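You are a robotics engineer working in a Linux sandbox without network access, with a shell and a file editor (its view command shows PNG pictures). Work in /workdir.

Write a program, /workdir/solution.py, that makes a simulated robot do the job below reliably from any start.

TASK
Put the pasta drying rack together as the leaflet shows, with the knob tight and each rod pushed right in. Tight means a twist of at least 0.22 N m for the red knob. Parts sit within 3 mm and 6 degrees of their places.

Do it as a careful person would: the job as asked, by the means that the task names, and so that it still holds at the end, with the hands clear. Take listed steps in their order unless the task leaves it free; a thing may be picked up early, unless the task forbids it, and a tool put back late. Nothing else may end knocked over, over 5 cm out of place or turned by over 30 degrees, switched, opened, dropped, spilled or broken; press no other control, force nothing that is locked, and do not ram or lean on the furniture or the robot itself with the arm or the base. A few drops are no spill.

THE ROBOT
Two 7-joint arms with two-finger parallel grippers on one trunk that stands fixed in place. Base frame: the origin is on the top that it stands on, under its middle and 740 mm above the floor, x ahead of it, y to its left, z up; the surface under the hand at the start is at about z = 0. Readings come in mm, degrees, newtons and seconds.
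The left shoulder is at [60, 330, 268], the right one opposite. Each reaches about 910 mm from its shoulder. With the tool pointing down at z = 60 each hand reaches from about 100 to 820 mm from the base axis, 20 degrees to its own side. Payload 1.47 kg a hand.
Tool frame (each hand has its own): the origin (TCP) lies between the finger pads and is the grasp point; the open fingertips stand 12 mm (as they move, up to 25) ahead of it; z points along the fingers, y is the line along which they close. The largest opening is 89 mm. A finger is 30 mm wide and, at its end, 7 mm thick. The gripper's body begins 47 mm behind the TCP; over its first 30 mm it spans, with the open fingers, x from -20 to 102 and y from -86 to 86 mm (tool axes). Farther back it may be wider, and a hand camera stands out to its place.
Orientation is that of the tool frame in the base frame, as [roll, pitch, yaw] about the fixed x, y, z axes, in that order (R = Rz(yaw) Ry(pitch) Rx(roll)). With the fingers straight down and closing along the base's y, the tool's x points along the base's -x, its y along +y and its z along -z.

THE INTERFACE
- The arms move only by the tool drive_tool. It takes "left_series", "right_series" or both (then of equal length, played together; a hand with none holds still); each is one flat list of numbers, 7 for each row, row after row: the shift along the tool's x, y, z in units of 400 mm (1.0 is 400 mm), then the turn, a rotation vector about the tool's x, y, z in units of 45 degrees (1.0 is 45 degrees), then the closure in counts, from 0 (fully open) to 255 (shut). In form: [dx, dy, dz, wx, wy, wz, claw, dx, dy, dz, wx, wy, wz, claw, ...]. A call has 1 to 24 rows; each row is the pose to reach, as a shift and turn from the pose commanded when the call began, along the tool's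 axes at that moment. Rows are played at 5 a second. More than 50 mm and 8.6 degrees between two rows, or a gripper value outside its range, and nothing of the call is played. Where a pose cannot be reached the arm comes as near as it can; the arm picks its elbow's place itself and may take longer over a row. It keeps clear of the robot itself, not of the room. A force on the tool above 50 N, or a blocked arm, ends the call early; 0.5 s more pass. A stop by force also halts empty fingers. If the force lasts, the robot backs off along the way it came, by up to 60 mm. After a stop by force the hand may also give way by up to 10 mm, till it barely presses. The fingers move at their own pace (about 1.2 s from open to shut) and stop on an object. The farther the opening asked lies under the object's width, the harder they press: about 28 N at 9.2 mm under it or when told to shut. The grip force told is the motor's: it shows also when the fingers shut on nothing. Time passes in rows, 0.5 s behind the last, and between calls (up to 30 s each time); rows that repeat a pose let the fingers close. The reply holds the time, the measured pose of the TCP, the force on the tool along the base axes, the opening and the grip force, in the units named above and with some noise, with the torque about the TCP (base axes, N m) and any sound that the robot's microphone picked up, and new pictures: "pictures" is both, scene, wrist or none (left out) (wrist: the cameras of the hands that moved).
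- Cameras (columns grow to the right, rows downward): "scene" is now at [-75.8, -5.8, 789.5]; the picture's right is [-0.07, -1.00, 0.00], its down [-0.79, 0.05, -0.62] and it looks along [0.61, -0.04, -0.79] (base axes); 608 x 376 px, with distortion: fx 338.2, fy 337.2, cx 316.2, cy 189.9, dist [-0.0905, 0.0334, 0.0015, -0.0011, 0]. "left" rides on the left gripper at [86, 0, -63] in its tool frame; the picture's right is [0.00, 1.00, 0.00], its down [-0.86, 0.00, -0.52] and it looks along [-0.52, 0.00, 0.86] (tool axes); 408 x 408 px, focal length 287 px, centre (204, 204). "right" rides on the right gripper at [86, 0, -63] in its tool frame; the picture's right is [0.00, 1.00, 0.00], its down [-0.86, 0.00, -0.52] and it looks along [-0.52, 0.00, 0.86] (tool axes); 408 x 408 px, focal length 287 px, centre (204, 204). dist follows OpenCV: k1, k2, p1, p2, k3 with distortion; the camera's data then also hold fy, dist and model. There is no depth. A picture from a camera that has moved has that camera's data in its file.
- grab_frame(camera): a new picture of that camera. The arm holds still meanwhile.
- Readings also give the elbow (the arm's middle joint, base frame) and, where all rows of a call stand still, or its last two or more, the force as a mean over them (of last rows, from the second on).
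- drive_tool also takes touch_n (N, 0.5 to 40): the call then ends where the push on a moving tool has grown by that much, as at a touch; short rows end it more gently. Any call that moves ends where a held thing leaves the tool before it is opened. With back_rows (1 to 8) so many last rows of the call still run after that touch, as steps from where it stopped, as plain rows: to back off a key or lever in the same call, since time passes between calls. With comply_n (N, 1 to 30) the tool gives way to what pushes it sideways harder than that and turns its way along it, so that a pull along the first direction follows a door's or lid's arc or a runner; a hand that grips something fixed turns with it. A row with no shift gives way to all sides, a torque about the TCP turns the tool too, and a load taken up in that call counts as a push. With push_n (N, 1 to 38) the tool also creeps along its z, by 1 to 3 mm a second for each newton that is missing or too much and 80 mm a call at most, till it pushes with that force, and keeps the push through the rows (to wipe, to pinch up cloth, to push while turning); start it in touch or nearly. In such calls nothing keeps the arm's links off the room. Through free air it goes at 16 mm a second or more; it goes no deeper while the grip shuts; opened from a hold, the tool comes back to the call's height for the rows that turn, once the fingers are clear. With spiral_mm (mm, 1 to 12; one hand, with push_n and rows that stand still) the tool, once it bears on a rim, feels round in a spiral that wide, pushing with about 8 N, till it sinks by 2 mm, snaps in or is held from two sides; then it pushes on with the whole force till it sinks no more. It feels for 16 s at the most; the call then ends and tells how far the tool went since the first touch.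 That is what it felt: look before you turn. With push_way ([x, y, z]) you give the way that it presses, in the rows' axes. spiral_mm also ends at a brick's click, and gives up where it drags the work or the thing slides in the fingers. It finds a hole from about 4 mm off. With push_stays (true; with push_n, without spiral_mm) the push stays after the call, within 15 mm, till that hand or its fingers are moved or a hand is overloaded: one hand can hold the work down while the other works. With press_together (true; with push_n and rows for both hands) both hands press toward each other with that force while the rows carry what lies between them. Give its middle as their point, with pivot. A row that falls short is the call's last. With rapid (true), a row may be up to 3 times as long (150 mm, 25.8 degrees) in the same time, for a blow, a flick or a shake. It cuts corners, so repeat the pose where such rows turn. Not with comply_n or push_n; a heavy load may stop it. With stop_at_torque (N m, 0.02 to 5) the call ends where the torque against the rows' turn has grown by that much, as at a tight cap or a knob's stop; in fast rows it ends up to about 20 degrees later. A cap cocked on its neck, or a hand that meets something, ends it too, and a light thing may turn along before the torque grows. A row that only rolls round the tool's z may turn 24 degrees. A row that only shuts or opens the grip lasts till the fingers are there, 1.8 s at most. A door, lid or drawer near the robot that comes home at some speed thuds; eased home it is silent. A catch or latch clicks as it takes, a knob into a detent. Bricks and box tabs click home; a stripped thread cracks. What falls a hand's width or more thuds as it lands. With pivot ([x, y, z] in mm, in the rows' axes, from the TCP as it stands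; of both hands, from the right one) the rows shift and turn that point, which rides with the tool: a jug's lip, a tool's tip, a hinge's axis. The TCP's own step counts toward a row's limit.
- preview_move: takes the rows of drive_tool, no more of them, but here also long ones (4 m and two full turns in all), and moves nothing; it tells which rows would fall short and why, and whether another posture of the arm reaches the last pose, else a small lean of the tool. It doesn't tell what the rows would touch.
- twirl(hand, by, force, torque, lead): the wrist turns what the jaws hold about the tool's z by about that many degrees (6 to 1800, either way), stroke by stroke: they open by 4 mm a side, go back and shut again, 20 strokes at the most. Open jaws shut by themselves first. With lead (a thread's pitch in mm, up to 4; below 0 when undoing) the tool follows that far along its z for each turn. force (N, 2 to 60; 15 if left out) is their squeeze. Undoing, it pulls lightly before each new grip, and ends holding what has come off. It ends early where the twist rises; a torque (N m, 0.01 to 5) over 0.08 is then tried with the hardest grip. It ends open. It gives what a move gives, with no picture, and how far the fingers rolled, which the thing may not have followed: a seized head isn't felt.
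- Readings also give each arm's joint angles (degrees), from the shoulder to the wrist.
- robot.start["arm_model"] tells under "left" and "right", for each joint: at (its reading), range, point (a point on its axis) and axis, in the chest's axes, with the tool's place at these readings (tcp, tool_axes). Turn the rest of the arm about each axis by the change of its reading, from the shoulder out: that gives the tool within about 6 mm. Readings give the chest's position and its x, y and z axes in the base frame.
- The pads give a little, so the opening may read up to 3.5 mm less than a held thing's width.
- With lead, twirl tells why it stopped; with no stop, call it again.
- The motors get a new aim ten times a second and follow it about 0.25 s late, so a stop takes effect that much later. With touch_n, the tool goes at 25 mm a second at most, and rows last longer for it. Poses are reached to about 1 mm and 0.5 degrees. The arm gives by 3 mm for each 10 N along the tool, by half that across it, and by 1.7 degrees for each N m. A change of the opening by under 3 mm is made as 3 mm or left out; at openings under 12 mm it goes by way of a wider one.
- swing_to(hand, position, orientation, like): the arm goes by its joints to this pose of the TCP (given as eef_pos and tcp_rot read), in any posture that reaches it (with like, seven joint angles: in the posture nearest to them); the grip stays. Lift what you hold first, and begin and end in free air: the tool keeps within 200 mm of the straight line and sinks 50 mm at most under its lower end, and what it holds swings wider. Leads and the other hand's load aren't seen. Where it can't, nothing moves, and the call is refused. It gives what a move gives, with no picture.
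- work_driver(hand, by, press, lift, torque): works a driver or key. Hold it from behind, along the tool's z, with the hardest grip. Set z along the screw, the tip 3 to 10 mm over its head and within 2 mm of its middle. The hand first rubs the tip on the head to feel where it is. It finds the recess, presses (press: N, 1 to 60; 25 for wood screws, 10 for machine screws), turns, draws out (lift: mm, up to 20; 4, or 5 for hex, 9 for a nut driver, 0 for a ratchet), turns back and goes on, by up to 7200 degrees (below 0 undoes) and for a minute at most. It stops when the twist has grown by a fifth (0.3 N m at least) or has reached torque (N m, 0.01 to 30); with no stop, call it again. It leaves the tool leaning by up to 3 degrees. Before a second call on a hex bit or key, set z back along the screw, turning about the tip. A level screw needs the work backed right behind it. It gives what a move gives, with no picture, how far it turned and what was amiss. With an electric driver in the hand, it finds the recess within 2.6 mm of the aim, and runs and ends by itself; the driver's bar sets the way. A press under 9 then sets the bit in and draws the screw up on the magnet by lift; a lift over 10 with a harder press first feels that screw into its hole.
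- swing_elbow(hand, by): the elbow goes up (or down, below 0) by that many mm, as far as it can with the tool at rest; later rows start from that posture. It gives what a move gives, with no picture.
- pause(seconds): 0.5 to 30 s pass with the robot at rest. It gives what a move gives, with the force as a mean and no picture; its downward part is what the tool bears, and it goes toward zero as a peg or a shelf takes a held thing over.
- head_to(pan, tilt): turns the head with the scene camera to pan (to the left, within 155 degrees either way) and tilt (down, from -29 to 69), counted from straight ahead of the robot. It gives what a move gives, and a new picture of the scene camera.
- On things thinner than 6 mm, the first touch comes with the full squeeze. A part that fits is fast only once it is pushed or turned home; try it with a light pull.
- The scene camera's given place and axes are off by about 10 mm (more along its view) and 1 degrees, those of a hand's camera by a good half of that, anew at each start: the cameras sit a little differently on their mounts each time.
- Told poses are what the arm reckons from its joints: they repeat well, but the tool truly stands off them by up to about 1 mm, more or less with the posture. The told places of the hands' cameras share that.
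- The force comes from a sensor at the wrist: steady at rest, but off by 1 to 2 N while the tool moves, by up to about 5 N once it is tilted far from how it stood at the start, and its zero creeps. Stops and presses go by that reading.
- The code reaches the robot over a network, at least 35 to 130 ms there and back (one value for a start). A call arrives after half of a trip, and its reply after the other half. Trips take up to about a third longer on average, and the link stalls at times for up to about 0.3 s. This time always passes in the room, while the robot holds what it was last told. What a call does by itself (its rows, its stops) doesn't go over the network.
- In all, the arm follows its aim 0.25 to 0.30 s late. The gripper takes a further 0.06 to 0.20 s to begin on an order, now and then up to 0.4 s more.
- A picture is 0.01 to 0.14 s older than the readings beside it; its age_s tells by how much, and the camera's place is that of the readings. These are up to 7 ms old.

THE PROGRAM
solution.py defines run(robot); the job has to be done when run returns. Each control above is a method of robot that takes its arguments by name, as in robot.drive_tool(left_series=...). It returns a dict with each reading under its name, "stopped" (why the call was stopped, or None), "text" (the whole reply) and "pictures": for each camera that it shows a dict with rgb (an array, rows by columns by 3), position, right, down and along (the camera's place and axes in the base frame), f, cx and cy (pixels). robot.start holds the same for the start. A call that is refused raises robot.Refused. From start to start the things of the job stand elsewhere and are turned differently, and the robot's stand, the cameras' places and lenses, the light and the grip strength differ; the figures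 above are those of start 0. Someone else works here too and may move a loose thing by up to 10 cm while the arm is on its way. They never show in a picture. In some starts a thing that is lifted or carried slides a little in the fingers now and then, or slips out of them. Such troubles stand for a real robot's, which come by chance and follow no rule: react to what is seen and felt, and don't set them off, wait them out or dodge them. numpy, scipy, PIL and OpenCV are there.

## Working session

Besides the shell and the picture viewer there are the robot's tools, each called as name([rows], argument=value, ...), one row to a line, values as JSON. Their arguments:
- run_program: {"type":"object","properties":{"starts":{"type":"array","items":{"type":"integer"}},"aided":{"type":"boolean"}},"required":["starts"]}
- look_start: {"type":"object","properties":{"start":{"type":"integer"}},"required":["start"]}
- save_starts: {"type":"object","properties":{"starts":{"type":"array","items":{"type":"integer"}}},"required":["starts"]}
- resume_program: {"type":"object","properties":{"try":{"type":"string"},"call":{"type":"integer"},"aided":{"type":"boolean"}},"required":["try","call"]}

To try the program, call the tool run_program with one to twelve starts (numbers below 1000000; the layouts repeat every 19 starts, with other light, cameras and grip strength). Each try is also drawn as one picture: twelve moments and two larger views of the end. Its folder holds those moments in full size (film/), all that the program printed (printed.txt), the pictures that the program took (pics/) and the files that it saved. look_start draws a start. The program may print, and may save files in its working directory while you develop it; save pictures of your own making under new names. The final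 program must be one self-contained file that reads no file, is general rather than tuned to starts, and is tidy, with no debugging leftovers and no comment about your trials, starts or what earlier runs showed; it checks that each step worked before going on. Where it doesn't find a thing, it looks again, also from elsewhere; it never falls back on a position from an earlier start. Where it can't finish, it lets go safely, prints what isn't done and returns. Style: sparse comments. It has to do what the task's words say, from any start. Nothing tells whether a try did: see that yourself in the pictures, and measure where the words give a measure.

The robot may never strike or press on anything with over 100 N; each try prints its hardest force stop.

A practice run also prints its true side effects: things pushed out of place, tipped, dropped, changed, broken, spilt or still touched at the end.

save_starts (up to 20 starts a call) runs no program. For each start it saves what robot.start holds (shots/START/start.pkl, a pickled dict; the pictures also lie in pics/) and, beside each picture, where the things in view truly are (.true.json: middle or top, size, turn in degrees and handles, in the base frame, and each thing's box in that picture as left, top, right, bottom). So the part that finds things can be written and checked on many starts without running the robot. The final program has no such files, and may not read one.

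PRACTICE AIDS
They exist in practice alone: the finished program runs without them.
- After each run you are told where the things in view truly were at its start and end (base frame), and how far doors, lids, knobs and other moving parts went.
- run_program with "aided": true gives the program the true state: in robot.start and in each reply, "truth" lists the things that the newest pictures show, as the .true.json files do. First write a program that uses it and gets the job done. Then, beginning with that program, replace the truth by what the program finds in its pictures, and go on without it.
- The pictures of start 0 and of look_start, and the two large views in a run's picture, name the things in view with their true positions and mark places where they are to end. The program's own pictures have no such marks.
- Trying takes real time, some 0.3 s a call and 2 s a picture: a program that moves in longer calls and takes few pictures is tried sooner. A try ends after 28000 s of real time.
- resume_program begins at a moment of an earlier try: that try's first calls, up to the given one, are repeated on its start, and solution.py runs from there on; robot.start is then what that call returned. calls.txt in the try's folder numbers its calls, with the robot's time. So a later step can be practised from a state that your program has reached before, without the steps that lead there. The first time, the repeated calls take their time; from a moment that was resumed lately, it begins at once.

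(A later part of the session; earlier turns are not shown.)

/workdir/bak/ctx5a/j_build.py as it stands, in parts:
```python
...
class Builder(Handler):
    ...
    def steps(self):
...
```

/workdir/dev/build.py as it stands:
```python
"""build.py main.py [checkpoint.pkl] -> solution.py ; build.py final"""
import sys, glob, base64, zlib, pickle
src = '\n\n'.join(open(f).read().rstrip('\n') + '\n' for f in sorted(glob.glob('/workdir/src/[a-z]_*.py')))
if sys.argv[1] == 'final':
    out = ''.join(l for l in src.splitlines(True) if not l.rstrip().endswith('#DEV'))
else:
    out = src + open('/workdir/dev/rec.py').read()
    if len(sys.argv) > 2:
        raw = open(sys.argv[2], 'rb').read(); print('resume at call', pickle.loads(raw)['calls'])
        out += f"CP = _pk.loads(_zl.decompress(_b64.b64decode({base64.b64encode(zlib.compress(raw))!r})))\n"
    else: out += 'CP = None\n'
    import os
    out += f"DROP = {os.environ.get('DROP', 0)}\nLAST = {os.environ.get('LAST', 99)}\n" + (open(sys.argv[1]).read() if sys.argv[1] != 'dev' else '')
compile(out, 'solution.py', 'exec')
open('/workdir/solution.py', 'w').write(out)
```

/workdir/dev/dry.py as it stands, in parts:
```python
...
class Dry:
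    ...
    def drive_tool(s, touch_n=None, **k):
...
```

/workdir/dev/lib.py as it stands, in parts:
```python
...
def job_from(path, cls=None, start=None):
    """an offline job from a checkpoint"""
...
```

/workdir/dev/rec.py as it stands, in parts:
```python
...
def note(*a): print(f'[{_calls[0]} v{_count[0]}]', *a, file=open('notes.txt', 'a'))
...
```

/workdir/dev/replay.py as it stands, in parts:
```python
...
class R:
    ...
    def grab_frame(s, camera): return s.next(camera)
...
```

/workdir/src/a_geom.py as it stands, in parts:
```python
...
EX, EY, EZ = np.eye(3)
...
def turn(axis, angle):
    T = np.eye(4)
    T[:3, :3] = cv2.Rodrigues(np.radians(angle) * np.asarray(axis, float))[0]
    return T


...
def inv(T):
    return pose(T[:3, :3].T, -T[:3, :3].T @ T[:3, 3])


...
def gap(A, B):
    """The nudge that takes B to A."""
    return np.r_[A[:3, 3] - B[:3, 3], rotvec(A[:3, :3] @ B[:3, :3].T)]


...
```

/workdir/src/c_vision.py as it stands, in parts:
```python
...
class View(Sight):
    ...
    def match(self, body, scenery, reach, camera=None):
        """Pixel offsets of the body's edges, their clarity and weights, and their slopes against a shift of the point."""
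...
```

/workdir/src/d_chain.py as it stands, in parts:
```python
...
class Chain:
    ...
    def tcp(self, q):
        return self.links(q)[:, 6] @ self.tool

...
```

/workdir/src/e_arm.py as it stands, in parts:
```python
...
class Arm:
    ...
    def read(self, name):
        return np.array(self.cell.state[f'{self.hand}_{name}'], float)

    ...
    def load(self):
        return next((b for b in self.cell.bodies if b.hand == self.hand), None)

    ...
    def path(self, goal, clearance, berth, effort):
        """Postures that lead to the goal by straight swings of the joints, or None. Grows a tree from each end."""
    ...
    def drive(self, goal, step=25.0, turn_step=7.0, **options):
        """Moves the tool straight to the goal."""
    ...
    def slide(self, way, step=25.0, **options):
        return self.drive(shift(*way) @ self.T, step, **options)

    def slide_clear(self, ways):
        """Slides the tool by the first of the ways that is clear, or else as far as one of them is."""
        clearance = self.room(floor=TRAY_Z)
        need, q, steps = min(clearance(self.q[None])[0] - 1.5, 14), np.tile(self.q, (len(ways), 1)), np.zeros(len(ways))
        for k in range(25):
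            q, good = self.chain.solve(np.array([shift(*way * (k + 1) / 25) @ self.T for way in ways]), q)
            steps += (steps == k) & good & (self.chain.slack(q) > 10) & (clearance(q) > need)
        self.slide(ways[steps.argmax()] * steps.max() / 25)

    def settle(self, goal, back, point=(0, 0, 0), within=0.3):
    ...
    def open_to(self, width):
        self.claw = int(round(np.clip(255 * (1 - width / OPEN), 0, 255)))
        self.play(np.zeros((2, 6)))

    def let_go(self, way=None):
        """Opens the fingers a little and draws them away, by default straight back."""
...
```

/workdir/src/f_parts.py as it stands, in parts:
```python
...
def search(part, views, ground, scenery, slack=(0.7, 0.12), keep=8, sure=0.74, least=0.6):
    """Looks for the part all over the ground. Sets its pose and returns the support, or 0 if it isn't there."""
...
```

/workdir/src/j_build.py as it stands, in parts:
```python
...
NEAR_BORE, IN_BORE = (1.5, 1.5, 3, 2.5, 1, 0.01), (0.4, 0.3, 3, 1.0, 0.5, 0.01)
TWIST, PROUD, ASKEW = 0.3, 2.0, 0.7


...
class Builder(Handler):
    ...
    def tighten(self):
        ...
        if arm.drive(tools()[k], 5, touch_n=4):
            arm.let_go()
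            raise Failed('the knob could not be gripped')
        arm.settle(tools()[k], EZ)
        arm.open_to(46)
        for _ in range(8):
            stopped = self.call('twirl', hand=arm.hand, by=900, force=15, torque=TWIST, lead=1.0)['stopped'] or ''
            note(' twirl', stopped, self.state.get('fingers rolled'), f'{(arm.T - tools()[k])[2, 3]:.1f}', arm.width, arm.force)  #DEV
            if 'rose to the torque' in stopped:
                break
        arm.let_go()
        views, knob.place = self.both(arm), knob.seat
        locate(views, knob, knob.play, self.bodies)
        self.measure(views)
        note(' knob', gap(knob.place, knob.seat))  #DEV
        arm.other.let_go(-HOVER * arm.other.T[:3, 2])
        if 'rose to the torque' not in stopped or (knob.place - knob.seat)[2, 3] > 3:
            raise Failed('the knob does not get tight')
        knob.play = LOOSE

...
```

```bash
cd /workdir; cat > dev/knobyaw3.py <<'E'
import pickle, sys
d, a, b = sys.argv[1], int(sys.argv[2]), int(sys.argv[3])
for n in range(a, b + 1):
    v = pickle.load(open(f'{d}/v{n:03d}.pkl', 'rb')); s = v['state']
    T = {t['name']: t for t in s.get('truth', [])}
    print(n, v['hand'], s['t'], [T[k]['yaw'] if k in T else None for k in ('red knob', 'rack post', 'dark hub', 'brass washer')], T.get('red knob', {}).get('centre'), s['left_width'], s['right_width'])
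print(T.get('red knob'))
E
python3 dev/knobyaw3.py runs/043_start70 136 146; python3 dev/knobyaw3.py runs/043_start58 154 163
```

```text
136 right 988.4 [-132.0, 88.0, 179.0, -116.0] [509.0, -3.0, 271.0] 9.5 88.4
137 right 998.0 [-132.0, 88.0, 179.0, -116.0] [509.0, -3.0, 271.0] 9.5 56.4
138 left 1005.6 [-132.0, 88.0, 179.0, -116.0] [509.0, -3.0, 271.0] 9.5 34.0
139 right 1005.6 [-132.0, 88.0, 179.0, -116.0] [509.0, -3.0, 271.0] 9.5 34.0
140 left 1009.8 [-132.0, 88.0, 179.0, -116.0] [509.0, -3.0, 271.0] 9.5 34.0
141 right 1009.8 [-132.0, 88.0, 179.0, -116.0] [509.0, -3.0, 271.0] 9.5 34.0
142 left 1022.0 [-152.0, 90.0, -179.0, -113.0] [509.0, -2.0, 271.0] 9.5 33.7
143 right 1022.0 [-152.0, 90.0, -179.0, -113.0] [509.0, -2.0, 271.0] 9.5 33.7
144 left 1026.7 [-151.0, 90.0, -179.0, -113.0] [505.0, -1.0, 271.0] 9.5 33.7
145 right 1026.7 [-151.0, 90.0, -179.0, -113.0] [505.0, -1.0, 271.0] 9.5 33.7
146 left 1033.8 [-151.0, 89.0, -180.0, -114.0] [505.0, -1.0, 271.0] 23.1 33.7
{'name': 'red knob', 'centre': [505.0, -1.0, 271.0], 'size': [34.0, 34.0, 32.0], 'yaw': -151.0, 'tilt': 1, 'foot_top_z': [255.0, 287.0]}
154 left 1058.7 [45.0, 135.0, 136.0, 137.0] [475.0, 40.0, 271.0] 9.5 33.2
155 right 1058.7 [45.0, 135.0, 136.0, 137.0] [475.0, 40.0, 271.0] 9.5 33.2
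156 left 1063.0 [45.0, 135.0, 136.0, 137.0] [475.0, 40.0, 271.0] 9.5 33.2
157 right 1063.0 [45.0, 135.0, 136.0, 137.0] [475.0, 40.0, 271.0] 9.5 33.2
158 left 1074.2 [45.0, 135.0, 136.0, 137.0] [476.0, 39.0, 271.0] 9.5 33.2
159 right 1074.2 [45.0, 135.0, 136.0, 137.0] [476.0, 39.0, 271.0] 9.5 33.2
160 left 1081.2 [54.0, 135.0, 135.0, 136.0] [476.0, 40.0, 271.0] 23.5 33.5
161 right 1081.2 [54.0, 135.0, 135.0, 136.0] [476.0, 40.0, 271.0] 23.5 33.5
162 left 1089.1 [54.0, 135.0, 135.0, 136.0] [476.0, 38.0, 271.0] 26.5 47.5
163 left 1092.8 [54.0, 135.0, 135.0, 136.0] [476.0, 38.0, 271.0] 26.5 47.5
{'name': 'red knob', 'centre': [476.0, 38.0, 271.0], 'size': [34.0, 34.0, 32.0], 'yaw': 54.0, 'tilt': 0, 'foot_top_z': [255.0, 287.0]}
```

```bash
cd /workdir; grep -A26 "^327 twirl" runs/043_start58/log.txt | grep -v "^pic\|joint\|elbow\|chest\|head" | cut -c1-260; tail -3 runs/043_start58/calls.txt | cut -c1-200; grep -rl "N m" runs/043_start58 --include=*.txt --include=*.json | head; ls runs | grep "^02[0-3]"
```

```text
327 twirl {'hand': 'right', 'by': 900, 'force': 15, 'torque': 0.3, 'lead': 1.0} v102
t: 763.8
left_eef_pos: [479.2, 43.0, 174.2]
left_tcp_rot: [179.1, 85.0, 56.6]
left_contact_force: [-0.4, 1.5, 0.7]
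left_mean force: [-0.55, 1.45, 0.51]
left_ft_torque: [0.07, -0.04, 0.17]
left_width: 71.5
left_finger_force: 23.7
right_eef_pos: [475.2, 39.9, 292.9]
right_tcp_rot: [180.0, -0.6, 12.4]
right_contact_force: [0.0, -0.7, 0.4]
right_mean force: [0.1, -0.67, 0.31]
right_ft_torque: [0.09, -0.01, -0.02]
right_width: 50.0
right_finger_force: 0.2
fingers rolled: 395.0
strokes: 5
stopped: the twist at the wrist rose to the torque asked for
328 drive_tool {} v102
765 1575.7 s swing_to
766 1575.8 s grab_frame
767 1590.1 s swing_to
020_start2
021_start2
022_start2
023_start2
```

```bash
cd /workdir; cat src/g_grasp.py; cat /tmp/dryA.txt /tmp/dryB.txt | cut -c1-160
```

```text
# ---------------------------------------------------------------- grasps

# A part's grasps come in kinds, by opening and width; later kinds serve where the earlier ones don't.
Grasp = namedtuple('Grasp', 'T width opening cost grazing', defaults=[False])


def grip(point, yaw, pitch, beyond, width, opening, cost=0.0):
    """A grasp with the fingertips beyond a point of the part. The camera's side heads along yaw and is raised by pitch."""
    T = shift(*point) @ turn(EZ, yaw) @ turn(EY, -pitch) @ turn(EX, 180) @ shift(z=beyond - finger_tip(width))
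    return Grasp(T, width, opening, cost)


def pinch(point, yaw, pitch, below, width, opening, cost=0.0):
    """A grip from above that ends `below` the point. Pitched, it reaches there with the fingers' lower corners."""
    cos, sin = np.cos(np.radians(pitch)), abs(np.sin(np.radians(pitch)))
    tips = apply(turn(EZ, yaw), (np.sign(pitch) * cos * (15 - 2.5 / max(sin, 1 / 6)), 0, 15 * sin - below))
    return grip(point + tips, yaw, pitch, 0, width, opening, cost + abs(pitch) / 12)


def grazing(point, yaw, pitch, below, width, opening, cost=0.0):
    """A pinch for a thin part that has fallen: the fingers go on down till they touch what it lies on."""
    return pinch(point, yaw, pitch, below, width, opening, cost + 6)._replace(grazing=True)


def sideways(point, pitches, width, opening):
    """Grasps for a round part that has tipped over."""
    return [grip(point, yaw, k * pitch, 8, width, opening, 4 + pitch / 12) for yaw in range(0, 360, 30) for pitch in pitches for k in (1, -1)]


def foot_grasps():
    """Beside the notch, with the camera over the hole."""
    return [pinch((44 * k, 0, 12), 90 + 90 * k, pitch, 8, 44, 62) for k in (1, -1) for pitch in (0, 15, -15, 30, -30)]


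def post_grasps():
    """Across two flats of the shaft, slanted so that the post can be stood up."""
    grasps = []
    for height, beyond, opening, toll in ((32, 11, 36, 0), (32, 4, 30, 2), (60, 4, 30, 3)):
        for slant, cost in ((45, 0), (55, 0.3), (65, 1), (80, 3), (100, 5), (120, 6)):
            grasps += [grip((0, 0, POST_SHOULDER + height), yaw, k * slant, beyond, 15.2, opening, cost + toll + (k < 0))
                       for yaw in range(0, 360, 90) for k in (1, -1)]
    return grasps


def hub_grasps():
    grasps = [pinch((0, 0, 32), yaw, pitch, 5, 34, 56, pitch != 0) for yaw in range(0, 360, 15) for pitch in (0, 25, -25, 40, -40, 48, -48)]
    grasps += [pinch((0, 0, 13), yaw, pitch, 9, 72, OPEN, 4) for yaw in range(0, 360, 30) for pitch in (0, 25, -25, 45, -45)]
    return grasps + sideways((0, 0, 13), (70, 115), 72, OPEN)


def collar_grasps():
    grasps = [pinch((0, 0, 8), yaw, pitch, 5, 34, 56) for yaw in range(0, 360, 15) for pitch in (0, 15, -15, 30, -30, 45)]
    return grasps + sideways((0, 0, 16), (70,), 34, 56)


def washer_grasps():
    grasps = [pinch((0, 0, 0), yaw, pitch, 3, 34, 52) for yaw in range(0, 360, 20) for pitch in (0, 15, -15, 30, -30, 42, -42)]
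    return grasps + [grazing((0, 0, 1), yaw, pitch, -1, 34, 44) for yaw in range(0, 360, 30) for pitch in (0, 20, -20, 40)]


def knob_grasps():
    grasps = [pinch((0, 0, 20), yaw, pitch, 9, 34, 56, 2 * (pitch != 0)) for yaw in range(0, 360, 30) for pitch in (0, 25, -25, 45, -45)]
    return grasps + sideways((0, 0, 21), (70, 115), 34, 56)


def rod_grasps():
    """For a rod that lies with its x down: on the half that stays outside, short of the rail, or wherever there is room."""
    grasps = [pinch((16 - pitch / 3, 0, 0), 0, pitch, 9, 10, 26) for pitch in (0, -20, 20)]
    grasps += [grazing((x, 0, 0), yaw, pitch, 2.5, 10, 22, abs(x - 16) / 15)
               for x in (0, 16, 35, 58) for yaw in (0, 180) for pitch in (0, 20, -20, 40, -40, 60)]
    grasps += [g._replace(T=turn(EX, roll) @ g.T, opening=18) for g in grasps[3:] for roll in (0, 25, -25, 50, -50)]
    return [g._replace(T=turn(EY, -90) @ g.T) for g in grasps]


# The other hand's holds on the rack, in the post's frame: on the pale hub's rim, or over knob, washer and boss.
SIDE_HOLDS = [grip((0, 0, POST_SHOULDER + 13), yaw, pitch, 14, 72, OPEN, cost)
              for yaw in range(0, 360, 20) for pitch, cost in ((85, 0), (70, 0.3), (-85, 0), (-70, 0.3))]
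TOP_HOLDS = [grip((0, 0, 258), yaw, pitch, beyond, 34, 56, abs(pitch) / 60)
             for yaw in range(0, 360, 30) for pitch, beyond in ((0, 15), (25, 9.5), (-25, 9.5), (-45, 6))]
# Round the outer end of a rod in its bore.
FORKS = [g._replace(T=turn(EY, -90) @ g.T) for g in (pinch((56, 0, 0), yaw, pitch, 9, 11, 32) for yaw in (0, 180) for pitch in (0, 20, -20, 40))]
0 left 0 calls 393 swing 6530 cpu 105 rss 136 site [476.76  35.5 ] 135
10 left 0 calls 388 swing 7824 cpu 111 rss 145 site [475.53  46.5 ] -33
```

```bash
cd /workdir; grep "twirl" runs/043_start{60,62,64,65}/notes.txt | grep -v "!" | cut -c1-150; grep twirl runs/043_start60/calls.txt; grep -n "def knob_shape" -A12 src/b_shapes.py
cat > dev/x_twist.py <<'E'
import numpy as np
def run(robot):
    s = robot.start
    hand = 'right' if s['right_eef_pos'][2] > s['left_eef_pos'][2] else 'left'
    other = 'left' if hand == 'right' else 'right'
    def move(deg, claw=255, rows=3):
        r = robot.drive_tool(**{f'{hand}_series': [0, 0, 0, 0, 0, deg / 45, claw] * rows})
        T = {t['name']: t for t in robot.grab_frame(camera=other).get('truth', [])}
        T.update({t['name']: t for t in robot.grab_frame(camera=hand).get('truth', [])})
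        print(f"{deg:+d} tq {r[hand + '_ft_torque'][2]:.2f} yaw {r[hand + '_tcp_rot'][2]:.1f} knob {T.get('red knob', {}).get('yaw')} post {T.get('rack post', {}).get('yaw')} f {r[hand + '_finger_force']} {r['stopped'] or ''}")
    move(0, 120); move(0)
    for k in range(5): move(3)
    for k in range(14): move(-4)
    for k in range(12): move(4)
    for k in range(6): move(-4)
    move(0, 110)
E
cp dev/x_twist.py solution.py
```

```text
runs/043_start60/notes.txt:[274 v86]  twirl  900.0 -2.8 49.2 [-0.2  0.1 -1. ]
runs/043_start60/notes.txt:[275 v86]  twirl  900.0 -5.1 49.2 [-0.1 -0.1 -0.8]
runs/043_start60/notes.txt:[276 v86]  twirl the twist at the wrist rose to the torque asked for 373.0 -6.1 49.2 [-0.2 -0.1 -0.9]
runs/043_start62/notes.txt:[292 v88]  twirl  900.0 -2.7 49.2 [ 0.1 -0.7  0.1]
runs/043_start62/notes.txt:[293 v88]  twirl  900.0 -5.1 50.0 [ 0.  -0.4  0.4]
runs/043_start62/notes.txt:[294 v88]  twirl the twist at the wrist rose to the torque asked for 377.0 -5.5 50.0 [ 0.1 -0.7  0.5]
runs/043_start64/notes.txt:[283 v90]  twirl  900.0 -2.3 50.0 [ 0.3 -0.1  0.2]
runs/043_start64/notes.txt:[284 v90]  twirl  900.0 -3.4 50.0 [ 0.2 -0.2 -0.2]
runs/043_start64/notes.txt:[285 v90]  twirl the twist at the wrist rose to the torque asked for 406.0 -5.0 49.2 [ 0.2 -0.2 -0.1]
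runs/043_start65/notes.txt:[281 v88]  twirl  900.0 -3.4 49.2 [ 0.2 -0.1 -0.1]
runs/043_start65/notes.txt:[282 v88]  twirl  900.0 -5.7 49.2 [ 0.1 -0.1 -0.1]
runs/043_start65/notes.txt:[283 v88]  twirl the twist at the wrist rose to the torque asked for 386.0 -7.1 49.5 [0.3 0.  0.1]
274 531.4 s twirl
275 594.7 s twirl
276 642.5 s twirl
198:def knob_shape():
199-    s = Shape()
200-    s.ring(11.2, shift(), 1.0, 24)
201-    s.drum(11, 0, 7)
202-    s.drum(10, 6, 11, 0)
203-    s.rounded(KNOB_HEAD, 48)
204-    return s.done()
205-
206-
207-def rod_shape():
208-    s = Shape()
209-    s.rounded([(3.5, -ROD_HALF), (5, 2.5 - ROD_HALF), (5, ROD_HALF - 2.5), (3.5, ROD_HALF)], 80)
210-    return s.done()
```

resume_program(try="043_start60", call=276, aided=true)

```text
start 60: the program ran to its end; ended at 701 s after 120 calls; force stops 0; side effects: pr hub1 is still touched; picture: runs/044_start60/film.png
truly, at the start (base frame, mm): notched foot middle [485.0, 21.0, 12.0], turned 163.0 degrees; arched foot middle [388.0, -280.0, 22.0], turned 90.0 degrees; rack post middle [464.0, -261.0, 35.0], turned -180.0 degrees; pale hub middle [570.0, -401.0, 29.0], turned 85.0 degrees; drying rod middle [645.0, 297.0, 27.0], turned 2.0 degrees; drying rod middle [607.0, 296.0, 27.0], turned 2.0 degrees; drying rod middle [569.0, 295.0, 27.0], turned 2.0 degrees; drying rod middle [531.0, 293.0, 27.0], turned 2.0 degrees; red collar middle [390.0, -102.0, 18.0], turned -63.0 degrees; dark hub middle [553.0, -275.0, 29.0], turned 90.0 degrees; drying rod middle [493.0, 292.0, 27.0], turned 2.0 degrees; drying rod middle [455.0, 291.0, 27.0], turned 2.0 degrees; drying rod middle [417.0, 290.0, 27.0], turned 2.0 degrees; drying rod middle [379.0, 288.0, 27.0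], turned 2.0 degrees; brass washer middle [638.0, -320.0, 19.0], turned 90.0 degrees; red knob middle [660.0, -198.0, 26.0], turned -36.0 degrees
truly, at the end (base frame, mm): notched foot middle [484.0, 36.0, 12.0], turned 138.0 degrees; arched foot middle [484.0, 36.0, 12.0], turned -132.0 degrees; rack post middle [484.0, 36.0, 135.0], turned 137.0 degrees; pale hub middle [484.0, 36.0, 180.0], turned 139.0 degrees; drying rod middle [645.0, 297.0, 27.0], turned 2.0 degrees; drying rod middle [607.0, 296.0, 27.0], turned 2.0 degrees; drying rod middle [569.0, 295.0, 27.0], turned 2.0 degrees; drying rod middle [531.0, 293.0, 27.0], turned 2.0 degrees; dark hub middle [483.0, 36.0, 234.0], turned 138.0 degrees; drying rod middle [493.0, 292.0, 27.0], turned 2.0 degrees; drying rod middle [455.0, 291.0, 27.0], turned 2.0 degrees; drying rod middle [417.0, 290.0, 27.0], turned 2.0 degrees; drying rod middle [379.0, 288.0, 27.0], turned 2.0 degrees; brass washer middle [483.0, 36.0, 254.0], turned 168.0 degrees; red knob middle [483.0, 36.0, 271.0], turned -71.0 degrees; pasta rack leaflet middle [191.0, -13.0, 133.0], turned 93.0 degrees
+0 tq -0.01 yaw 59.7 knob -80.0 post 136.0 f 0.1 
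+0 tq 0.00 yaw 59.7 knob -80.0 post 136.0 f 28.0 
+3 tq 0.23 yaw 57.4 knob -82.0 post 136.0 f 27.4 
+3 tq 0.23 yaw 54.3 knob -86.0 post 136.0 f 28.2 
+3 tq 0.28 yaw 51.5 knob -88.0 post 136.0 f 27.7 
+3 tq 0.27 yaw 48.1 knob -91.0 post 136.0 f 27.7 
+3 tq 0.33 yaw 45.2 knob -94.0 post 136.0 f 28.3 
-4 tq -0.15 yaw 48.3 knob -93.0 post 137.0 f 27.9 
-4 tq -0.22 yaw 52.2 knob -93.0 post 137.0 f 27.4 
-4 tq -0.26 yaw 56.1 knob -90.0 post 137.0 f 27.6 
-4 tq -0.26 yaw 60.4 knob -86.0 post 137.0 f 28.0 
-4 tq -0.28 yaw 64.4 knob -82.0 post 137.0 f 28.0 
-4 tq -0.26 yaw 68.4 knob -78.0 post 137.0 f 28.5 
-4 tq -0.20 yaw 72.2 knob -75.0 post 137.0 f 27.9 
-4 tq -0.25 yaw 76.2 knob -71.0 post 137.0 f 28.2 
-4 tq -0.18 yaw 80.3 knob -67.0 post 137.0 f 28.0 
-4 tq -0.20 yaw 84.4 knob -63.0 post 137.0 f 28.0 
-4 tq -0.21 yaw 88.2 knob -59.0 post 137.0 f 27.6 
-4 tq -0.18 yaw 92.3 knob -55.0 post 137.0 f 27.7 
-4 tq -0.16 yaw 96.7 knob -50.0 post 137.0 f 27.6 
-4 tq -0.13 yaw 100.5 knob -47.0 post 137.0 f 28.0 
+4 tq 0.16 yaw 97.2 knob -50.0 post 136.0 f 28.0 
+4 tq 0.14 yaw 93.1 knob -54.0 post 136.0 f 27.8 
+4 tq 0.16 yaw 89.2 knob -58.0 post 136.0 f 27.8 
+4 tq 0.18 yaw 85.0 knob -62.0 post 136.0 f 28.4 
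+4 tq 0.21 yaw 81.2 knob -65.0 post 136.0 f 27.5 
+4 tq 0.19 yaw 77.2 knob -69.0 post 136.0 f 27.5 
+4 tq 0.26 yaw 73.2 knob -73.0 post 136.0 f 27.8 
+4 tq 0.19 yaw 69.3 knob -77.0 post 136.0 f 28.0 
+4 tq 0.28 yaw 65.3 knob -80.0 post 136.0 f 28.0 
+4 tq 0.24 yaw 61.2 knob -84.0 post 136.0 f 28.0 
+4 tq 0.25 yaw 57.4 knob -88.0 post 136.0 f 27.6 
+4 tq 0.29 yaw 53.2 knob -92.0 post 136.0 f 28.1 
-4 tq -0.29 yaw 56.0 knob -90.0 post 137.0 f 27.8 
-4 tq -0.26 yaw 60.1 knob -86.0 post 137.0 f 28.1 
-4 tq -0.23 yaw 64.3 knob -82.0 post 137.0 f 27.9 
-4 tq -0.21 yaw 68.4 knob -78.0 post 137.0 f 27.9 
-4 tq -0.21 yaw 72.4 knob -74.0 post 137.0 f 27.4 
-4 tq -0.20 yaw 76.1 knob -71.0 post 137.0 f 27.6 
+0 tq 0.00 yaw 76.7 knob -71.0 post 137.0 f 0.1
```

```bash
cd /workdir; cat > dev/x_twist.py <<'E'
import numpy as np
def run(robot):
    s = robot.start
    hand = 'right' if s['right_eef_pos'][2] > s['left_eef_pos'][2] else 'left'
    other = 'left' if hand == 'right' else 'right'
    print(s[hand + '_joint angles'])
    def move(deg, claw=255, rows=2, n=1):
        r = robot.drive_tool(**{f'{hand}_series': [0, 0, 0, 0, 0, deg / 45, claw] * rows})
        more = [robot.pause(seconds=0.5)[hand + '_ft_torque'][2] for _ in range(n)]
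        T = {t['name']: t for t in robot.grab_frame(camera=hand).get('truth', [])}
        heard = [l for l in r['text'].splitlines() if 'sound' in l or 'heard' in l]
        print(f"{deg:+d} tq {r[hand + '_ft_torque'][2]:.2f} {more} yaw {r[hand + '_tcp_rot'][2]:.1f} knob {T.get('red knob', {}).get('yaw')} post {T.get('rack post', {}).get('yaw')} {r['stopped'] or ''} {heard or ''}")
    move(0, 110, n=8); move(0)
    for k in range(26): move(6, n=2)
    move(0, n=8)
    move(0, 110, n=4)
E
cp dev/x_twist.py solution.py; grep -h "finger_force" runs/043_start*/log.txt | awk '{if ($2>15) print int($2)}' | sort -n | uniq -c | tr '\n' ';'; for d in runs/043_start* runs/038_start*; do echo -n "$(grep -h right_finger_force $d/log.txt | awk '{if ($2>15) print $2}' | sort -n | awk '{a[NR]=$1} END{print a[int(NR/2)]}') "; done; python3 - <<'E'
import pickle
s = pickle.load(open('/workdir/shots/0/start.pkl','rb'))
m = s['arm_model']['right']; print([ (k, type(v)) for k, v in m.items()] if isinstance(m, dict) else m)
print([j['range'] for j in m['joints']] if isinstance(m, dict) and 'joints' in m else '')
E
```

```text
      3 17;      1 18;     28 19;     14 20;    225 21;    129 22;    421 23;    288 24;      3 25;    265 26;   1353 27;    784 28;      1 29;21.8 23.8 26.8 27.9 27.8 27.8 27.9 27.9 23.9 27.8 23.9 27.9 27.8 27.8 21.8 27.8 27.8 27.9 27.8 27.8 [('at', <class 'list'>), ('range', <class 'list'>), ('point', <class 'list'>), ('axis', <class 'list'>), ('slides', <class 'list'>), ('tcp', <class 'list'>), ('tool_axes', <class 'list'>)]
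```

resume_program(try="043_start60", call=276, aided=true)

```text
start 60: the program ran to its end; ended at 759 s after 133 calls; force stops 0; side effects: pr hub1 is still touched; picture: runs/045_start60/film.png
truly, at the start (base frame, mm): notched foot middle [485.0, 21.0, 12.0], turned 163.0 degrees; arched foot middle [388.0, -280.0, 22.0], turned 90.0 degrees; rack post middle [464.0, -261.0, 35.0], turned -180.0 degrees; pale hub middle [570.0, -401.0, 29.0], turned 85.0 degrees; drying rod middle [645.0, 297.0, 27.0], turned 2.0 degrees; drying rod middle [607.0, 296.0, 27.0], turned 2.0 degrees; drying rod middle [569.0, 295.0, 27.0], turned 2.0 degrees; drying rod middle [531.0, 293.0, 27.0], turned 2.0 degrees; red collar middle [390.0, -102.0, 18.0], turned -63.0 degrees; dark hub middle [553.0, -275.0, 29.0], turned 90.0 degrees; drying rod middle [493.0, 292.0, 27.0], turned 2.0 degrees; drying rod middle [455.0, 291.0, 27.0], turned 2.0 degrees; drying rod middle [417.0, 290.0, 27.0], turned 2.0 degrees; drying rod middle [379.0, 288.0, 27.0], turned 2.0 degrees; brass washer middle [638.0, -320.0, 19.0], turned 90.0 degrees; red knob middle [660.0, -198.0, 26.0], turned -36.0 degrees
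truly, at the end (base frame, mm): notched foot middle [485.0, 38.0, 12.0], turned 136.0 degrees; arched foot middle [485.0, 38.0, 12.0], turned -134.0 degrees; rack post middle [484.0, 36.0, 135.0], turned 135.0 degrees; pale hub middle [483.0, 36.0, 180.0], turned 137.0 degrees; drying rod middle [645.0, 297.0, 27.0], turned 2.0 degrees; drying rod middle [607.0, 296.0, 27.0], turned 2.0 degrees; drying rod middle [569.0, 295.0, 27.0], turned 2.0 degrees; drying rod middle [531.0, 293.0, 27.0], turned 2.0 degrees; dark hub middle [483.0, 35.0, 234.0], turned 136.0 degrees; drying rod middle [493.0, 292.0, 27.0], turned 2.0 degrees; drying rod middle [455.0, 291.0, 27.0], turned 2.0 degrees; drying rod middle [417.0, 290.0, 27.0], turned 2.0 degrees; drying rod middle [379.0, 288.0, 27.0], turned 2.0 degrees; brass washer middle [483.0, 35.0, 254.0], turned 166.0 degrees; red knob middle [483.0, 35.0, 271.0], turned -127.0 degrees; pasta rack leaflet middle [191.0, -13.0, 133.0], turned 93.0 degrees
[23.8, 15.8, 20.5, 87.6, -6.2, 76.6, -14.8]
+0 tq -0.01 [-0.02, -0.01, 0.0, -0.01, -0.01, -0.01, -0.01, -0.01] yaw 59.7 knob -80.0 post 136.0  
+0 tq 0.01 [0.0] yaw 59.7 knob -80.0 post 136.0  
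+6 tq 0.31 [0.22, 0.14] yaw 54.1 knob -86.0 post 136.0  
+6 tq 0.28 [0.24, 0.17] yaw 48.2 knob -92.0 post 136.0  
+6 tq 0.34 [0.26, 0.22] yaw 42.5 knob -97.0 post 136.0  
+6 tq 0.28 [0.16, 0.17] yaw 36.0 knob -99.0 post 136.0  
+6 tq 0.21 [0.12, 0.1] yaw 30.1 knob -99.0 post 136.0  
+6 tq 0.28 [0.22, 0.15] yaw 24.2 knob -99.0 post 136.0  
+6 tq 0.36 [0.25, 0.17] yaw 18.4 knob -103.0 post 136.0  
+6 tq 0.43 [0.31, 0.26] yaw 12.4 knob -109.0 post 136.0  
+6 tq 0.41 [0.3, 0.28] yaw 6.5 knob -114.0 post 136.0  
+6 tq 0.41 [0.28, 0.27] yaw 0.6 knob -119.0 post 136.0  
+6 tq 0.29 [0.22, 0.17] yaw -5.8 knob -119.0 post 136.0  
+6 tq 0.20 [0.17, 0.13] yaw -11.9 knob -119.0 post 136.0  
+6 tq 0.24 [0.22, 0.19] yaw -17.8 knob -120.0 post 136.0  
+6 tq 0.36 [0.25, 0.21] yaw -23.5 knob -121.0 post 135.0  
+6 tq 0.34 [0.22, 0.18] yaw -29.5 knob -122.0 post 135.0  
+6 tq 0.22 [0.17, 0.13] yaw -35.8 knob -122.0 post 135.0  
+6 tq 0.21 [0.17, 0.14] yaw -41.9 knob -122.0 post 135.0  
+6 tq 0.34 [0.31, 0.27] yaw -47.5 knob -123.0 post 135.0  
+6 tq 0.33 [0.26, 0.22] yaw -53.5 knob -124.0 post 135.0  
+6 tq 0.19 [0.18, 0.15] yaw -60.1 knob -124.0 post 135.0  
+6 tq 0.14 [0.14, 0.12] yaw -66.0 knob -124.0 post 135.0  
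+6 tq 0.36 [0.31, 0.24] yaw -71.6 knob -125.0 post 135.0  
+6 tq 0.36 [0.29, 0.23] yaw -77.7 knob -126.0 post 135.0  
+6 tq 0.23 [0.2, 0.15] yaw -83.8 knob -126.0 post 135.0  
+6 tq 0.21 [0.13, 0.15] yaw -89.8 knob -126.0 post 135.0  
+6 tq 0.34 [0.25, 0.21] yaw -95.5 knob -127.0 post 135.0  
+0 tq 0.16 [0.09, 0.16, 0.17, 0.02, 0.23, 0.03, 0.06, 0.05] yaw -95.8 knob -127.0 post 135.0  
+0 tq 0.00 [0.0, 0.0, 0.01, 0.0] yaw -96.4 knob -127.0 post 135.0
```

```bash
cd /workdir; cat /tmp/dryA.txt /tmp/dryB.txt | cut -c1-160; cat > dev/x_twist.py <<'E'
import numpy as np
def run(robot):
    s = robot.start
    hand = 'right' if s['right_eef_pos'][2] > s['left_eef_pos'][2] else 'left'
    def move(deg, claw=255, rows=2, **k):
        r = robot.drive_tool(**{f'{hand}_series': [v for i in range(rows) for v in (0, 0, 0, 0, 0, deg / 45 * (i + 1) / rows, claw)]}, **k)
        T = {t['name']: t for t in robot.grab_frame(camera=hand).get('truth', [])}
        heard = [l for l in r['text'].splitlines() if 'sound' in l or 'heard' in l]
        print(f"{deg:+d} {k} tq {r[hand + '_ft_torque'][2]:.2f} yaw {r[hand + '_tcp_rot'][2]:.1f} knob {T.get('red knob', {}).get('yaw')} post {T.get('rack post', {}).get('yaw')} F {r[hand + '_contact_force']} {r['stopped'] or ''} {heard or ''}")
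    for limit in (0.3, 0.34, 0.38, 0.42):
        move(0); move(69, rows=24, stop_at_torque=limit); move(0, 110)
    for limit in (0.38, 0.34, 0.30, 0.26, 0.22):
        move(0); move(-12, rows=4); move(0, 110)
        move(0); move(30, rows=24, stop_at_torque=limit - 0.08); move(0, 110)
E
cp dev/x_twist.py solution.py
```

```text
0 left 0 calls 393 swing 6530 cpu 105 rss 136 site [476.76  35.5 ] 135
1 left 0 calls 401 swing 8291 cpu 121 rss 137 site [479.91  36.27] 135
2 left 0 calls 403 swing 6961 cpu 118 rss 145 site [477.53  35.46] 135
3 left 0 calls 399 swing 7564 cpu 128 rss 155 site [481.39  37.64] 138
4 left 0 calls 395 swing 7541 cpu 146 rss 156 site [478.79 -38.97] 132
5 left 0 calls 402 swing 8009 cpu 133 rss 157 site [523.82  18.66] 138
7 left 0 calls 401 swing 7364 cpu 128 rss 160 site [476.48  32.65] 135
8 left 0 calls 409 swing 7233 cpu 142 rss 171 site [523.95 -79.11] 135
9 left 0 calls 387 swing 6459 cpu 117 rss 172 site [476.8  34.8] 135
10 left 0 calls 388 swing 7824 cpu 111 rss 145 site [475.53  46.5 ] -33
11 left 0 calls 392 swing 8015 cpu 147 rss 153 site [477.36 135.33] 45
12 left 0 calls 405 swing 7965 cpu 118 rss 154 site [475.7  34.2] 45
14 left 0 calls 396 swing 7232 cpu 142 rss 156 site [453.79 -70.2 ] 42
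15 left 0 calls 400 swing 7635 cpu 152 rss 157 site [477.89 -42.99] -132
16 left 0 calls 394 swing 7679 cpu 156 rss 157 site [475.8  83.9] 45
17 left 0 calls 402 swing 7296 cpu 140 rss 166 site [476.5    6.42] 48
18 left 0 calls 384 swing 6465 cpu 127 rss 167 site [486.33  13.75] 135
```

resume_program(try="043_start60", call=276, aided=true)

```text
start 60: the program ran to its end; ended at 710 s after 84 calls; force stops 0; side effects: pr hub1 is still touched; picture: runs/046_start60/film.png
truly, at the start (base frame, mm): notched foot middle [485.0, 21.0, 12.0], turned 163.0 degrees; arched foot middle [388.0, -280.0, 22.0], turned 90.0 degrees; rack post middle [464.0, -261.0, 35.0], turned -180.0 degrees; pale hub middle [570.0, -401.0, 29.0], turned 85.0 degrees; drying rod middle [645.0, 297.0, 27.0], turned 2.0 degrees; drying rod middle [607.0, 296.0, 27.0], turned 2.0 degrees; drying rod middle [569.0, 295.0, 27.0], turned 2.0 degrees; drying rod middle [531.0, 293.0, 27.0], turned 2.0 degrees; red collar middle [390.0, -102.0, 18.0], turned -63.0 degrees; dark hub middle [553.0, -275.0, 29.0], turned 90.0 degrees; drying rod middle [493.0, 292.0, 27.0], turned 2.0 degrees; drying rod middle [455.0, 291.0, 27.0], turned 2.0 degrees; drying rod middle [417.0, 290.0, 27.0], turned 2.0 degrees; drying rod middle [379.0, 288.0, 27.0], turned 2.0 degrees; brass washer middle [638.0, -320.0, 19.0], turned 90.0 degrees; red knob middle [660.0, -198.0, 26.0], turned -36.0 degrees
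truly, at the end (base frame, mm): notched foot middle [483.0, 36.0, 12.0], turned 136.0 degrees; arched foot middle [483.0, 36.0, 12.0], turned -134.0 degrees; rack post middle [483.0, 36.0, 135.0], turned 134.0 degrees; pale hub middle [483.0, 36.0, 180.0], turned 136.0 degrees; drying rod middle [645.0, 297.0, 27.0], turned 2.0 degrees; drying rod middle [607.0, 296.0, 27.0], turned 2.0 degrees; drying rod middle [569.0, 295.0, 27.0], turned 2.0 degrees; drying rod middle [531.0, 293.0, 27.0], turned 2.0 degrees; dark hub middle [482.0, 36.0, 234.0], turned 135.0 degrees; drying rod middle [493.0, 292.0, 27.0], turned 2.0 degrees; drying rod middle [455.0, 291.0, 27.0], turned 2.0 degrees; drying rod middle [417.0, 290.0, 27.0], turned 2.0 degrees; drying rod middle [379.0, 288.0, 27.0], turned 2.0 degrees; brass washer middle [482.0, 37.0, 254.0], turned 165.0 degrees; red knob middle [482.0, 36.0, 271.0], turned -61.0 degrees; pasta rack leaflet middle [191.0, -13.0, 133.0], turned 93.0 degrees
.05 yaw 45.1 knob -104.0 post 135.0 F [-0.6, -0.5, -0.6]  
+30 {'stop_at_torque': 0.3} tq -0.03 yaw 42.1 knob -104.0 post 134.0 F [0.6, 0.4, -0.9] stopped in row 4 (right hand): the torque grew by the amount asked; the commanded pose is now the measured one 
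+0 {} tq 0.00 yaw 42.1 knob -104.0 post 134.0 F [0.0, -0.1, -1.0]  
+0 {} tq 0.04 yaw 42.1 knob -104.0 post 134.0 F [0.2, -0.4, -0.9]  
-12 {} tq -0.32 yaw 53.7 knob -93.0 post 135.0 F [-0.3, 0.0, -0.9]  
+0 {} tq -0.01 yaw 54.3 knob -94.0 post 134.0 F [0.1, -0.1, -1.2]  
+0 {} tq 0.02 yaw 54.3 knob -94.0 post 134.0 F [-0.6, -0.5, -0.4]  
+30 {'stop_at_torque': 0.26} tq -0.14 yaw 52.8 knob -94.0 post 134.0 F [0.0, 0.4, -0.6] stopped in row 3 (right hand): the torque grew by the amount asked; the commanded pose is now the measured one 
+0 {} tq -0.01 yaw 52.8 knob -94.0 post 134.0 F [0.0, 0.0, -1.0]  
+0 {} tq -0.03 yaw 52.8 knob -94.0 post 134.0 F [0.5, 0.4, -1.1]  
-12 {} tq -0.26 yaw 64.6 knob -82.0 post 135.0 F [0.1, 0.1, -1.0]  
+0 {} tq -0.01 yaw 65.1 knob -82.0 post 134.0 F [-0.1, 0.0, -1.1]  
+0 {} tq 0.01 yaw 65.1 knob -82.0 post 134.0 F [-0.1, -0.2, -0.9]  
+30 {'stop_at_torque': 0.21999999999999997} tq -0.13 yaw 64.0 knob -82.0 post 134.0 F [0.0, -0.2, -0.9] stopped in row 3 (right hand): the torque grew by the amount asked; the commanded pose is now the measured one 
+0 {} tq -0.01 yaw 64.5 knob -83.0 post 134.0 F [0.0, -0.1, -1.0]  
+0 {} tq -0.02 yaw 64.5 knob -83.0 post 134.0 F [0.4, 0.3, -1.0]  
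-12 {} tq -0.23 yaw 76.2 knob -71.0 post 134.0 F [-0.5, 0.3, -1.0]  
+0 {} tq -0.01 yaw 76.2 knob -71.0 post 134.0 F [-0.1, 0.1, -1.2]  
+0 {} tq 0.01 yaw 76.3 knob -71.0 post 134.0 F [-0.4, -0.1, -0.9]  
+30 {'stop_at_torque': 0.18} tq -0.16 yaw 75.4 knob -72.0 post 134.0 F [0.2, 0.6, -1.2] stopped in row 3 (right hand): the torque grew by the amount asked; the commanded pose is now the measured one 
+0 {} tq -0.01 yaw 75.4 knob -72.0 post 134.0 F [-0.1, 0.1, -1.2]  
+0 {} tq -0.01 yaw 75.4 knob -72.0 post 134.0 F [-0.3, 0.1, -0.9]  
-12 {} tq -0.20 yaw 87.6 knob -60.0 post 134.0 F [0.0, 0.1, -1.2]  
+0 {} tq -0.01 yaw 87.6 knob -60.0 post 134.0 F [-0.2, 0.0, -1.2]  
+0 {} tq 0.01 yaw 87.6 knob -60.0 post 134.0 F [0.1, 0.5, -0.9]  
+30 {'stop_at_torque': 0.14} tq -0.17 yaw 87.1 knob -60.0 post 134.0 F [0.4, -0.1, -1.1] stopped in row 3 (right hand): the torque grew by the amount asked; the commanded pose is now the measured one 
+0 {} tq 0.00 yaw 87.1 knob -61.0 post 134.0 F [-0.1, 0.0, -1.0]
```

```bash
cd /workdir; head -16 runs/046_start60/printed.txt | cut -c1-150
```

```text
+0 {} tq -0.04 yaw 59.7 knob -80.0 post 136.0 F [0.4, -0.1, -0.6]  
+69 {'stop_at_torque': 0.3} tq -0.16 yaw 54.0 knob -86.0 post 136.0 F [-0.3, -0.1, -0.7] stopped in row 3 (right hand): the torque grew by the amount 
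+0 {} tq -0.01 yaw 54.7 knob -86.0 post 136.0 F [-0.1, 0.0, -0.9]  
+0 {} tq -0.05 yaw 54.7 knob -86.0 post 136.0 F [0.1, 0.5, -0.9]  
+69 {'stop_at_torque': 0.34} tq -0.12 yaw 46.8 knob -94.0 post 136.0 F [-0.6, -0.3, -0.8] stopped in row 4 (right hand): the torque grew by the amount
+0 {} tq -0.01 yaw 47.3 knob -94.0 post 135.0 F [-0.2, 0.0, -1.0]  
+0 {} tq -0.07 yaw 47.2 knob -94.0 post 136.0 F [0.1, 0.3, -0.8]  
+69 {'stop_at_torque': 0.38} tq -0.15 yaw 42.4 knob -99.0 post 135.0 F [-0.3, 0.3, -0.8] stopped in row 3 (right hand): the torque grew by the amount 
+0 {} tq -0.01 yaw 42.5 knob -99.0 post 135.0 F [-0.3, 0.1, -0.9]  
+0 {} tq -0.03 yaw 42.4 knob -99.0 post 135.0 F [-0.8, -0.3, -0.3]  
+69 {'stop_at_torque': 0.42} tq -0.10 yaw 32.8 knob -109.0 post 135.0 F [0.0, 0.1, -0.9] stopped in row 5 (right hand): the torque grew by the amount 
+0 {} tq -0.01 yaw 33.3 knob -109.0 post 135.0 F [-0.2, -0.1, -0.9]  
+0 {} tq -0.03 yaw 33.2 knob -109.0 post 135.0 F [0.0, -0.5, -0.7]  
-12 {} tq -0.37 yaw 44.5 knob -103.0 post 135.0 F [-0.2, -0.2, -0.8]  
+0 {} tq -0.01 yaw 45.1 knob -104.0 post 135.0 F [-0.1, 0.0, -1.0]  
+0 {} tq 0.05 yaw 45.1 knob -104.0 post 135.0 F [-0.6, -0.5, -0.6]  
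```

```bash
cd /workdir; cat > dev/knobyaw2.py <<'E'
import pickle, sys, glob, re, os
for d in sys.argv[1:]:
    if not os.path.exists(d + '/notes.txt'): continue
    m = re.search(r'\[\d+ v(\d+)\] == 1\d putting in rod', open(d + '/notes.txt').read())
    if not m: continue
    v0 = int(m.group(1)); last = None; out = []; n_seen = 0
    for f in sorted(glob.glob(d + '/v*.pkl'))[v0::3]:
        s = pickle.load(open(f, 'rb'))['state']
        T = {t['name']: t for t in s.get('truth', [])}
        if not T and not n_seen: break
        if 'red knob' in T and 'rack post' in T:
            n_seen += 1; a = T['red knob']['yaw'] - T['rack post']['yaw']
            if last is not None and abs((a - last + 180) % 360 - 180) > 2.5: out.append((f[-7:-4], (a - last + 180) % 360 - 180))
            last = a
    if n_seen: print(d[5:], n_seen, out)
E
python3 dev/knobyaw2.py runs/0[234]*
```

```text
034_start13 41 []
034_start9 36 []
035_start19 34 []
035_start20 41 [('209', 6.0)]
035_start22 30 []
035_start23 32 []
035_start24 32 []
035_start25 39 []
035_start27 30 []
036_start29 39 []
036_start30 38 []
036_start31 41 []
036_start33 39 []
036_start34 40 []
036_start35 39 []
036_start36 39 [('102', -8.0)]
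036_start37 43 []
037_start38 44 []
037_start39 49 []
037_start40 53 []
037_start42 46 []
037_start43 59 []
037_start44 48 []
037_start45 50 []
037_start46 57 []
040_start51 30 []
043_start57 42 []
043_start58 44 [('160', 9.0)]
043_start59 48 []
043_start60 41 []
043_start61 41 []
043_start62 42 []
043_start64 41 []
043_start65 42 []
043_start70 46 [('144', -21.0)]
```

```bash
cd /workdir; python3 - <<'E'
import re, pickle
s = pickle.load(open('/workdir/shots/0/start.pkl','rb')); print(s['arm_model']['right']['range'])
p='src/j_build.py'; t=open(p).read()
t=t.replace("""            if 'rose to the torque' in stopped:
                break
        arm.let_go()
""","""            if 'rose to the torque' in stopped:
                arm.open_to(0)
                arm.drive(arm.T @ turn(EZ, 66), turn_step=3, stop_at_torque=FIRM)
                note(' firm', self.state['stopped'], arm.read('ft_torque'), arm.read('finger_force'))  #DEV
                break
        arm.let_go()
""")
t=t.replace("TWIST, PROUD, ASKEW = 0.3, 2.0, 0.7\n","PROUD, ASKEW = 2.0, 0.7\n# The knob is spun down till it takes the first twist; a last turn goes on to the second, or till the fingers slip.\nTWIST, FIRM = 0.3, 0.45\n")
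open(p,'w').write(t)
p='src/e_arm.py'; t=open(p).read()
t=t.replace("        self.slide(ways[steps.argmax()] * steps.max() / 25)\n","        best = (steps - 3 * np.arange(len(ways))).argmax()\n        self.slide(ways[best] * steps[best] / 25)\n")
t=t.replace('"""Slides the tool by the first of the ways that is clear, or else as far as one of them is."""','"""Slides the tool along one of the ways as far as it is clear. Earlier ways are preferred."""')
open(p,'w').write(t)
E
cd dev; OMP_NUM_THREADS=1 python3 dry.py 6 | tail -3; python3 build.py dev; cd ..; rm -rf bak/ctx12a; cp -r src bak/ctx12a; df -h /workdir | tail -1; du -sh runs
```

```text
[[-175.0, 175.0], [-116.0, 118.0], [-175.0, 175.0], [-3.0, 181.0], [-175.0, 175.0], [-95.0, 178.0], [-175.0, 175.0]]
6 left 0 calls 409 swing 7462 cpu 137 rss 137 site [476.18  36.18] 45
/dev/vda        252G  9.6G   72G  12% /
8.1G	runs
```

```bash
cd /workdir; python3 - <<'E'
import re, glob
for d in sorted(glob.glob('runs/03[5-8]_*') + glob.glob('runs/043*')):
    try: t = open(d + '/log.txt').read()
    except: continue
    calls = re.split(r'^(?=\d+ \w+ \{)', t, flags=re.M)
    k = [i for i, c in enumerate(calls) if re.match(r'\d+ twirl', c)]
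    if not k: continue
    hand = re.search(r"'hand': '(\w+)'", calls[k[0]])[1]
    j = lambda c: re.search(hand + r'_joint angles: \[(.*)\]', c)[1].split(',')[-1]
    print(d[-2:], hand[0], j(calls[k[0] - 1]), [j(calls[i]) for i in k], end=' | ')
E
```

```text
19 r  -33.1 [' 146.4', ' 148.0', ' -3.0'] | 20 r  -12.3 [' -11.7', ' -11.3', ' -10.0'] | 22 r  21.3 [' 23.4', ' 23.8', ' 30.7'] | 23 r  1.0 [' 1.6', ' 2.0', ' 4.6'] | 24 r  1.5 [' 1.6', ' 1.7', ' 37.2'] | 25 r  6.2 [' 8.7', ' 9.4', ' 6.9'] | 27 r  33.6 [' 34.3', ' 34.0', ' 36.1'] | 29 r  -1.5 [' 0.3', ' 0.6', ' 5.6'] | 30 l  31.2 [' -148.8', ' -148.5', ' 30.5'] | 31 r  -34.0 [' 146.4', ' 147.0', ' -22.7'] | 33 r  -39.5 [' 140.2', ' 140.5', ' -30.2'] | 34 r  -26.1 [' 154.8', ' 154.5', ' 35.8'] | 35 l  36.8 [' -143.4', ' -143.7', ' 8.7'] | 36 r  -36.3 [' 142.0', ' 142.8', ' -39.2'] | 37 r  -34.6 [' 145.2', ' 145.6', ' -24.5'] | 38 r  36.3 [' 38.7', ' 39.5', ' 38.3'] | 39 r  -19.8 [' 158.5', ' 159.0', ' 41.6'] | 40 r  36.4 [' 39.0', ' 39.9', ' 53.0'] | 42 r  -39.8 [' 140.2', ' 141.4', ' -31.8'] | 43 r  -38.6 [' 140.2', ' 141.3', ' 15.8'] | 44 r  -33.6 [' 145.5', ' 146.6', ' 40.0'] | 45 r  25.7 [' 28.8', ' 29.4', ' 37.6'] | 46 r  -4.4 [' -4.9', ' -5.1', ' 21.6'] | 47 r  26.0 [' 28.4', ' 29.7', ' 44.9'] | 48 r  -23.5 [' 156.5', ' 157.2', ' -9.8'] | 49 l  41.3 [' -139.3', ' -140.0', ' 36.0'] | 50 r  26.1 [' 27.3', ' 26.7', ' 61.0'] | 51 r  -33.0 [' 146.6', ' 147.2', ' -10.0'] | 52 r  -38.2 [' 141.6', ' 142.0', ' 26.1'] | 53 r  -22.2 [' 157.4', ' 146.9', ' 36.6'] | 54 r  -31.5 [' 147.0', ' 148.4', ' 5.9'] | 55 r  -36.6 [' 142.9', ' 142.1', ' -40.3'] | 56 r  -35.5 [' 143.0', ' 144.1', ' -27.5'] | 57 r  -10.5 [' -10.1', ' -10.0', ' -15.8'] | 58 r  -35.5 [' 144.0', ' 144.3', ' 32.2'] | 59 r  26.8 [' 28.8', ' 28.7', ' -29.0']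 | 60 r  -36.4 [' 142.3', ' 143.4', ' -14.8'] | 61 r  21.8 [' 22.7', ' 24.2', ' 27.7'] | 62 r  38.0 [' 40.0', ' 40.2', ' 38.4'] | 64 r  8.0 [' 7.5', ' 7.2', ' 22.3'] | 65 r  15.9 [' 16.4', ' 17.4', ' 17.9'] | 70 r  -33.8 [' 146.1', ' 146.6', ' -33.7'] | 
```

```bash
cd /workdir/dev; OMP_NUM_THREADS=1 python3 - <<'E'
from lib import *
job = job_from('/workdir/dev/cache/start0/cp_01.pkl')
for a in job.arms.values():
    T0, T1 = a.chain.tcp(np.array([a.q, a.q + 10 * np.eye(7)[6]]))
    print(a.hand, gap(inv(T0) @ T1, np.eye(4)))
E
```

```text
left [  0.  -0.  -0.  -0.  -0. -10.]
right [-0. -0.  0. -0. -0. 10.]
```

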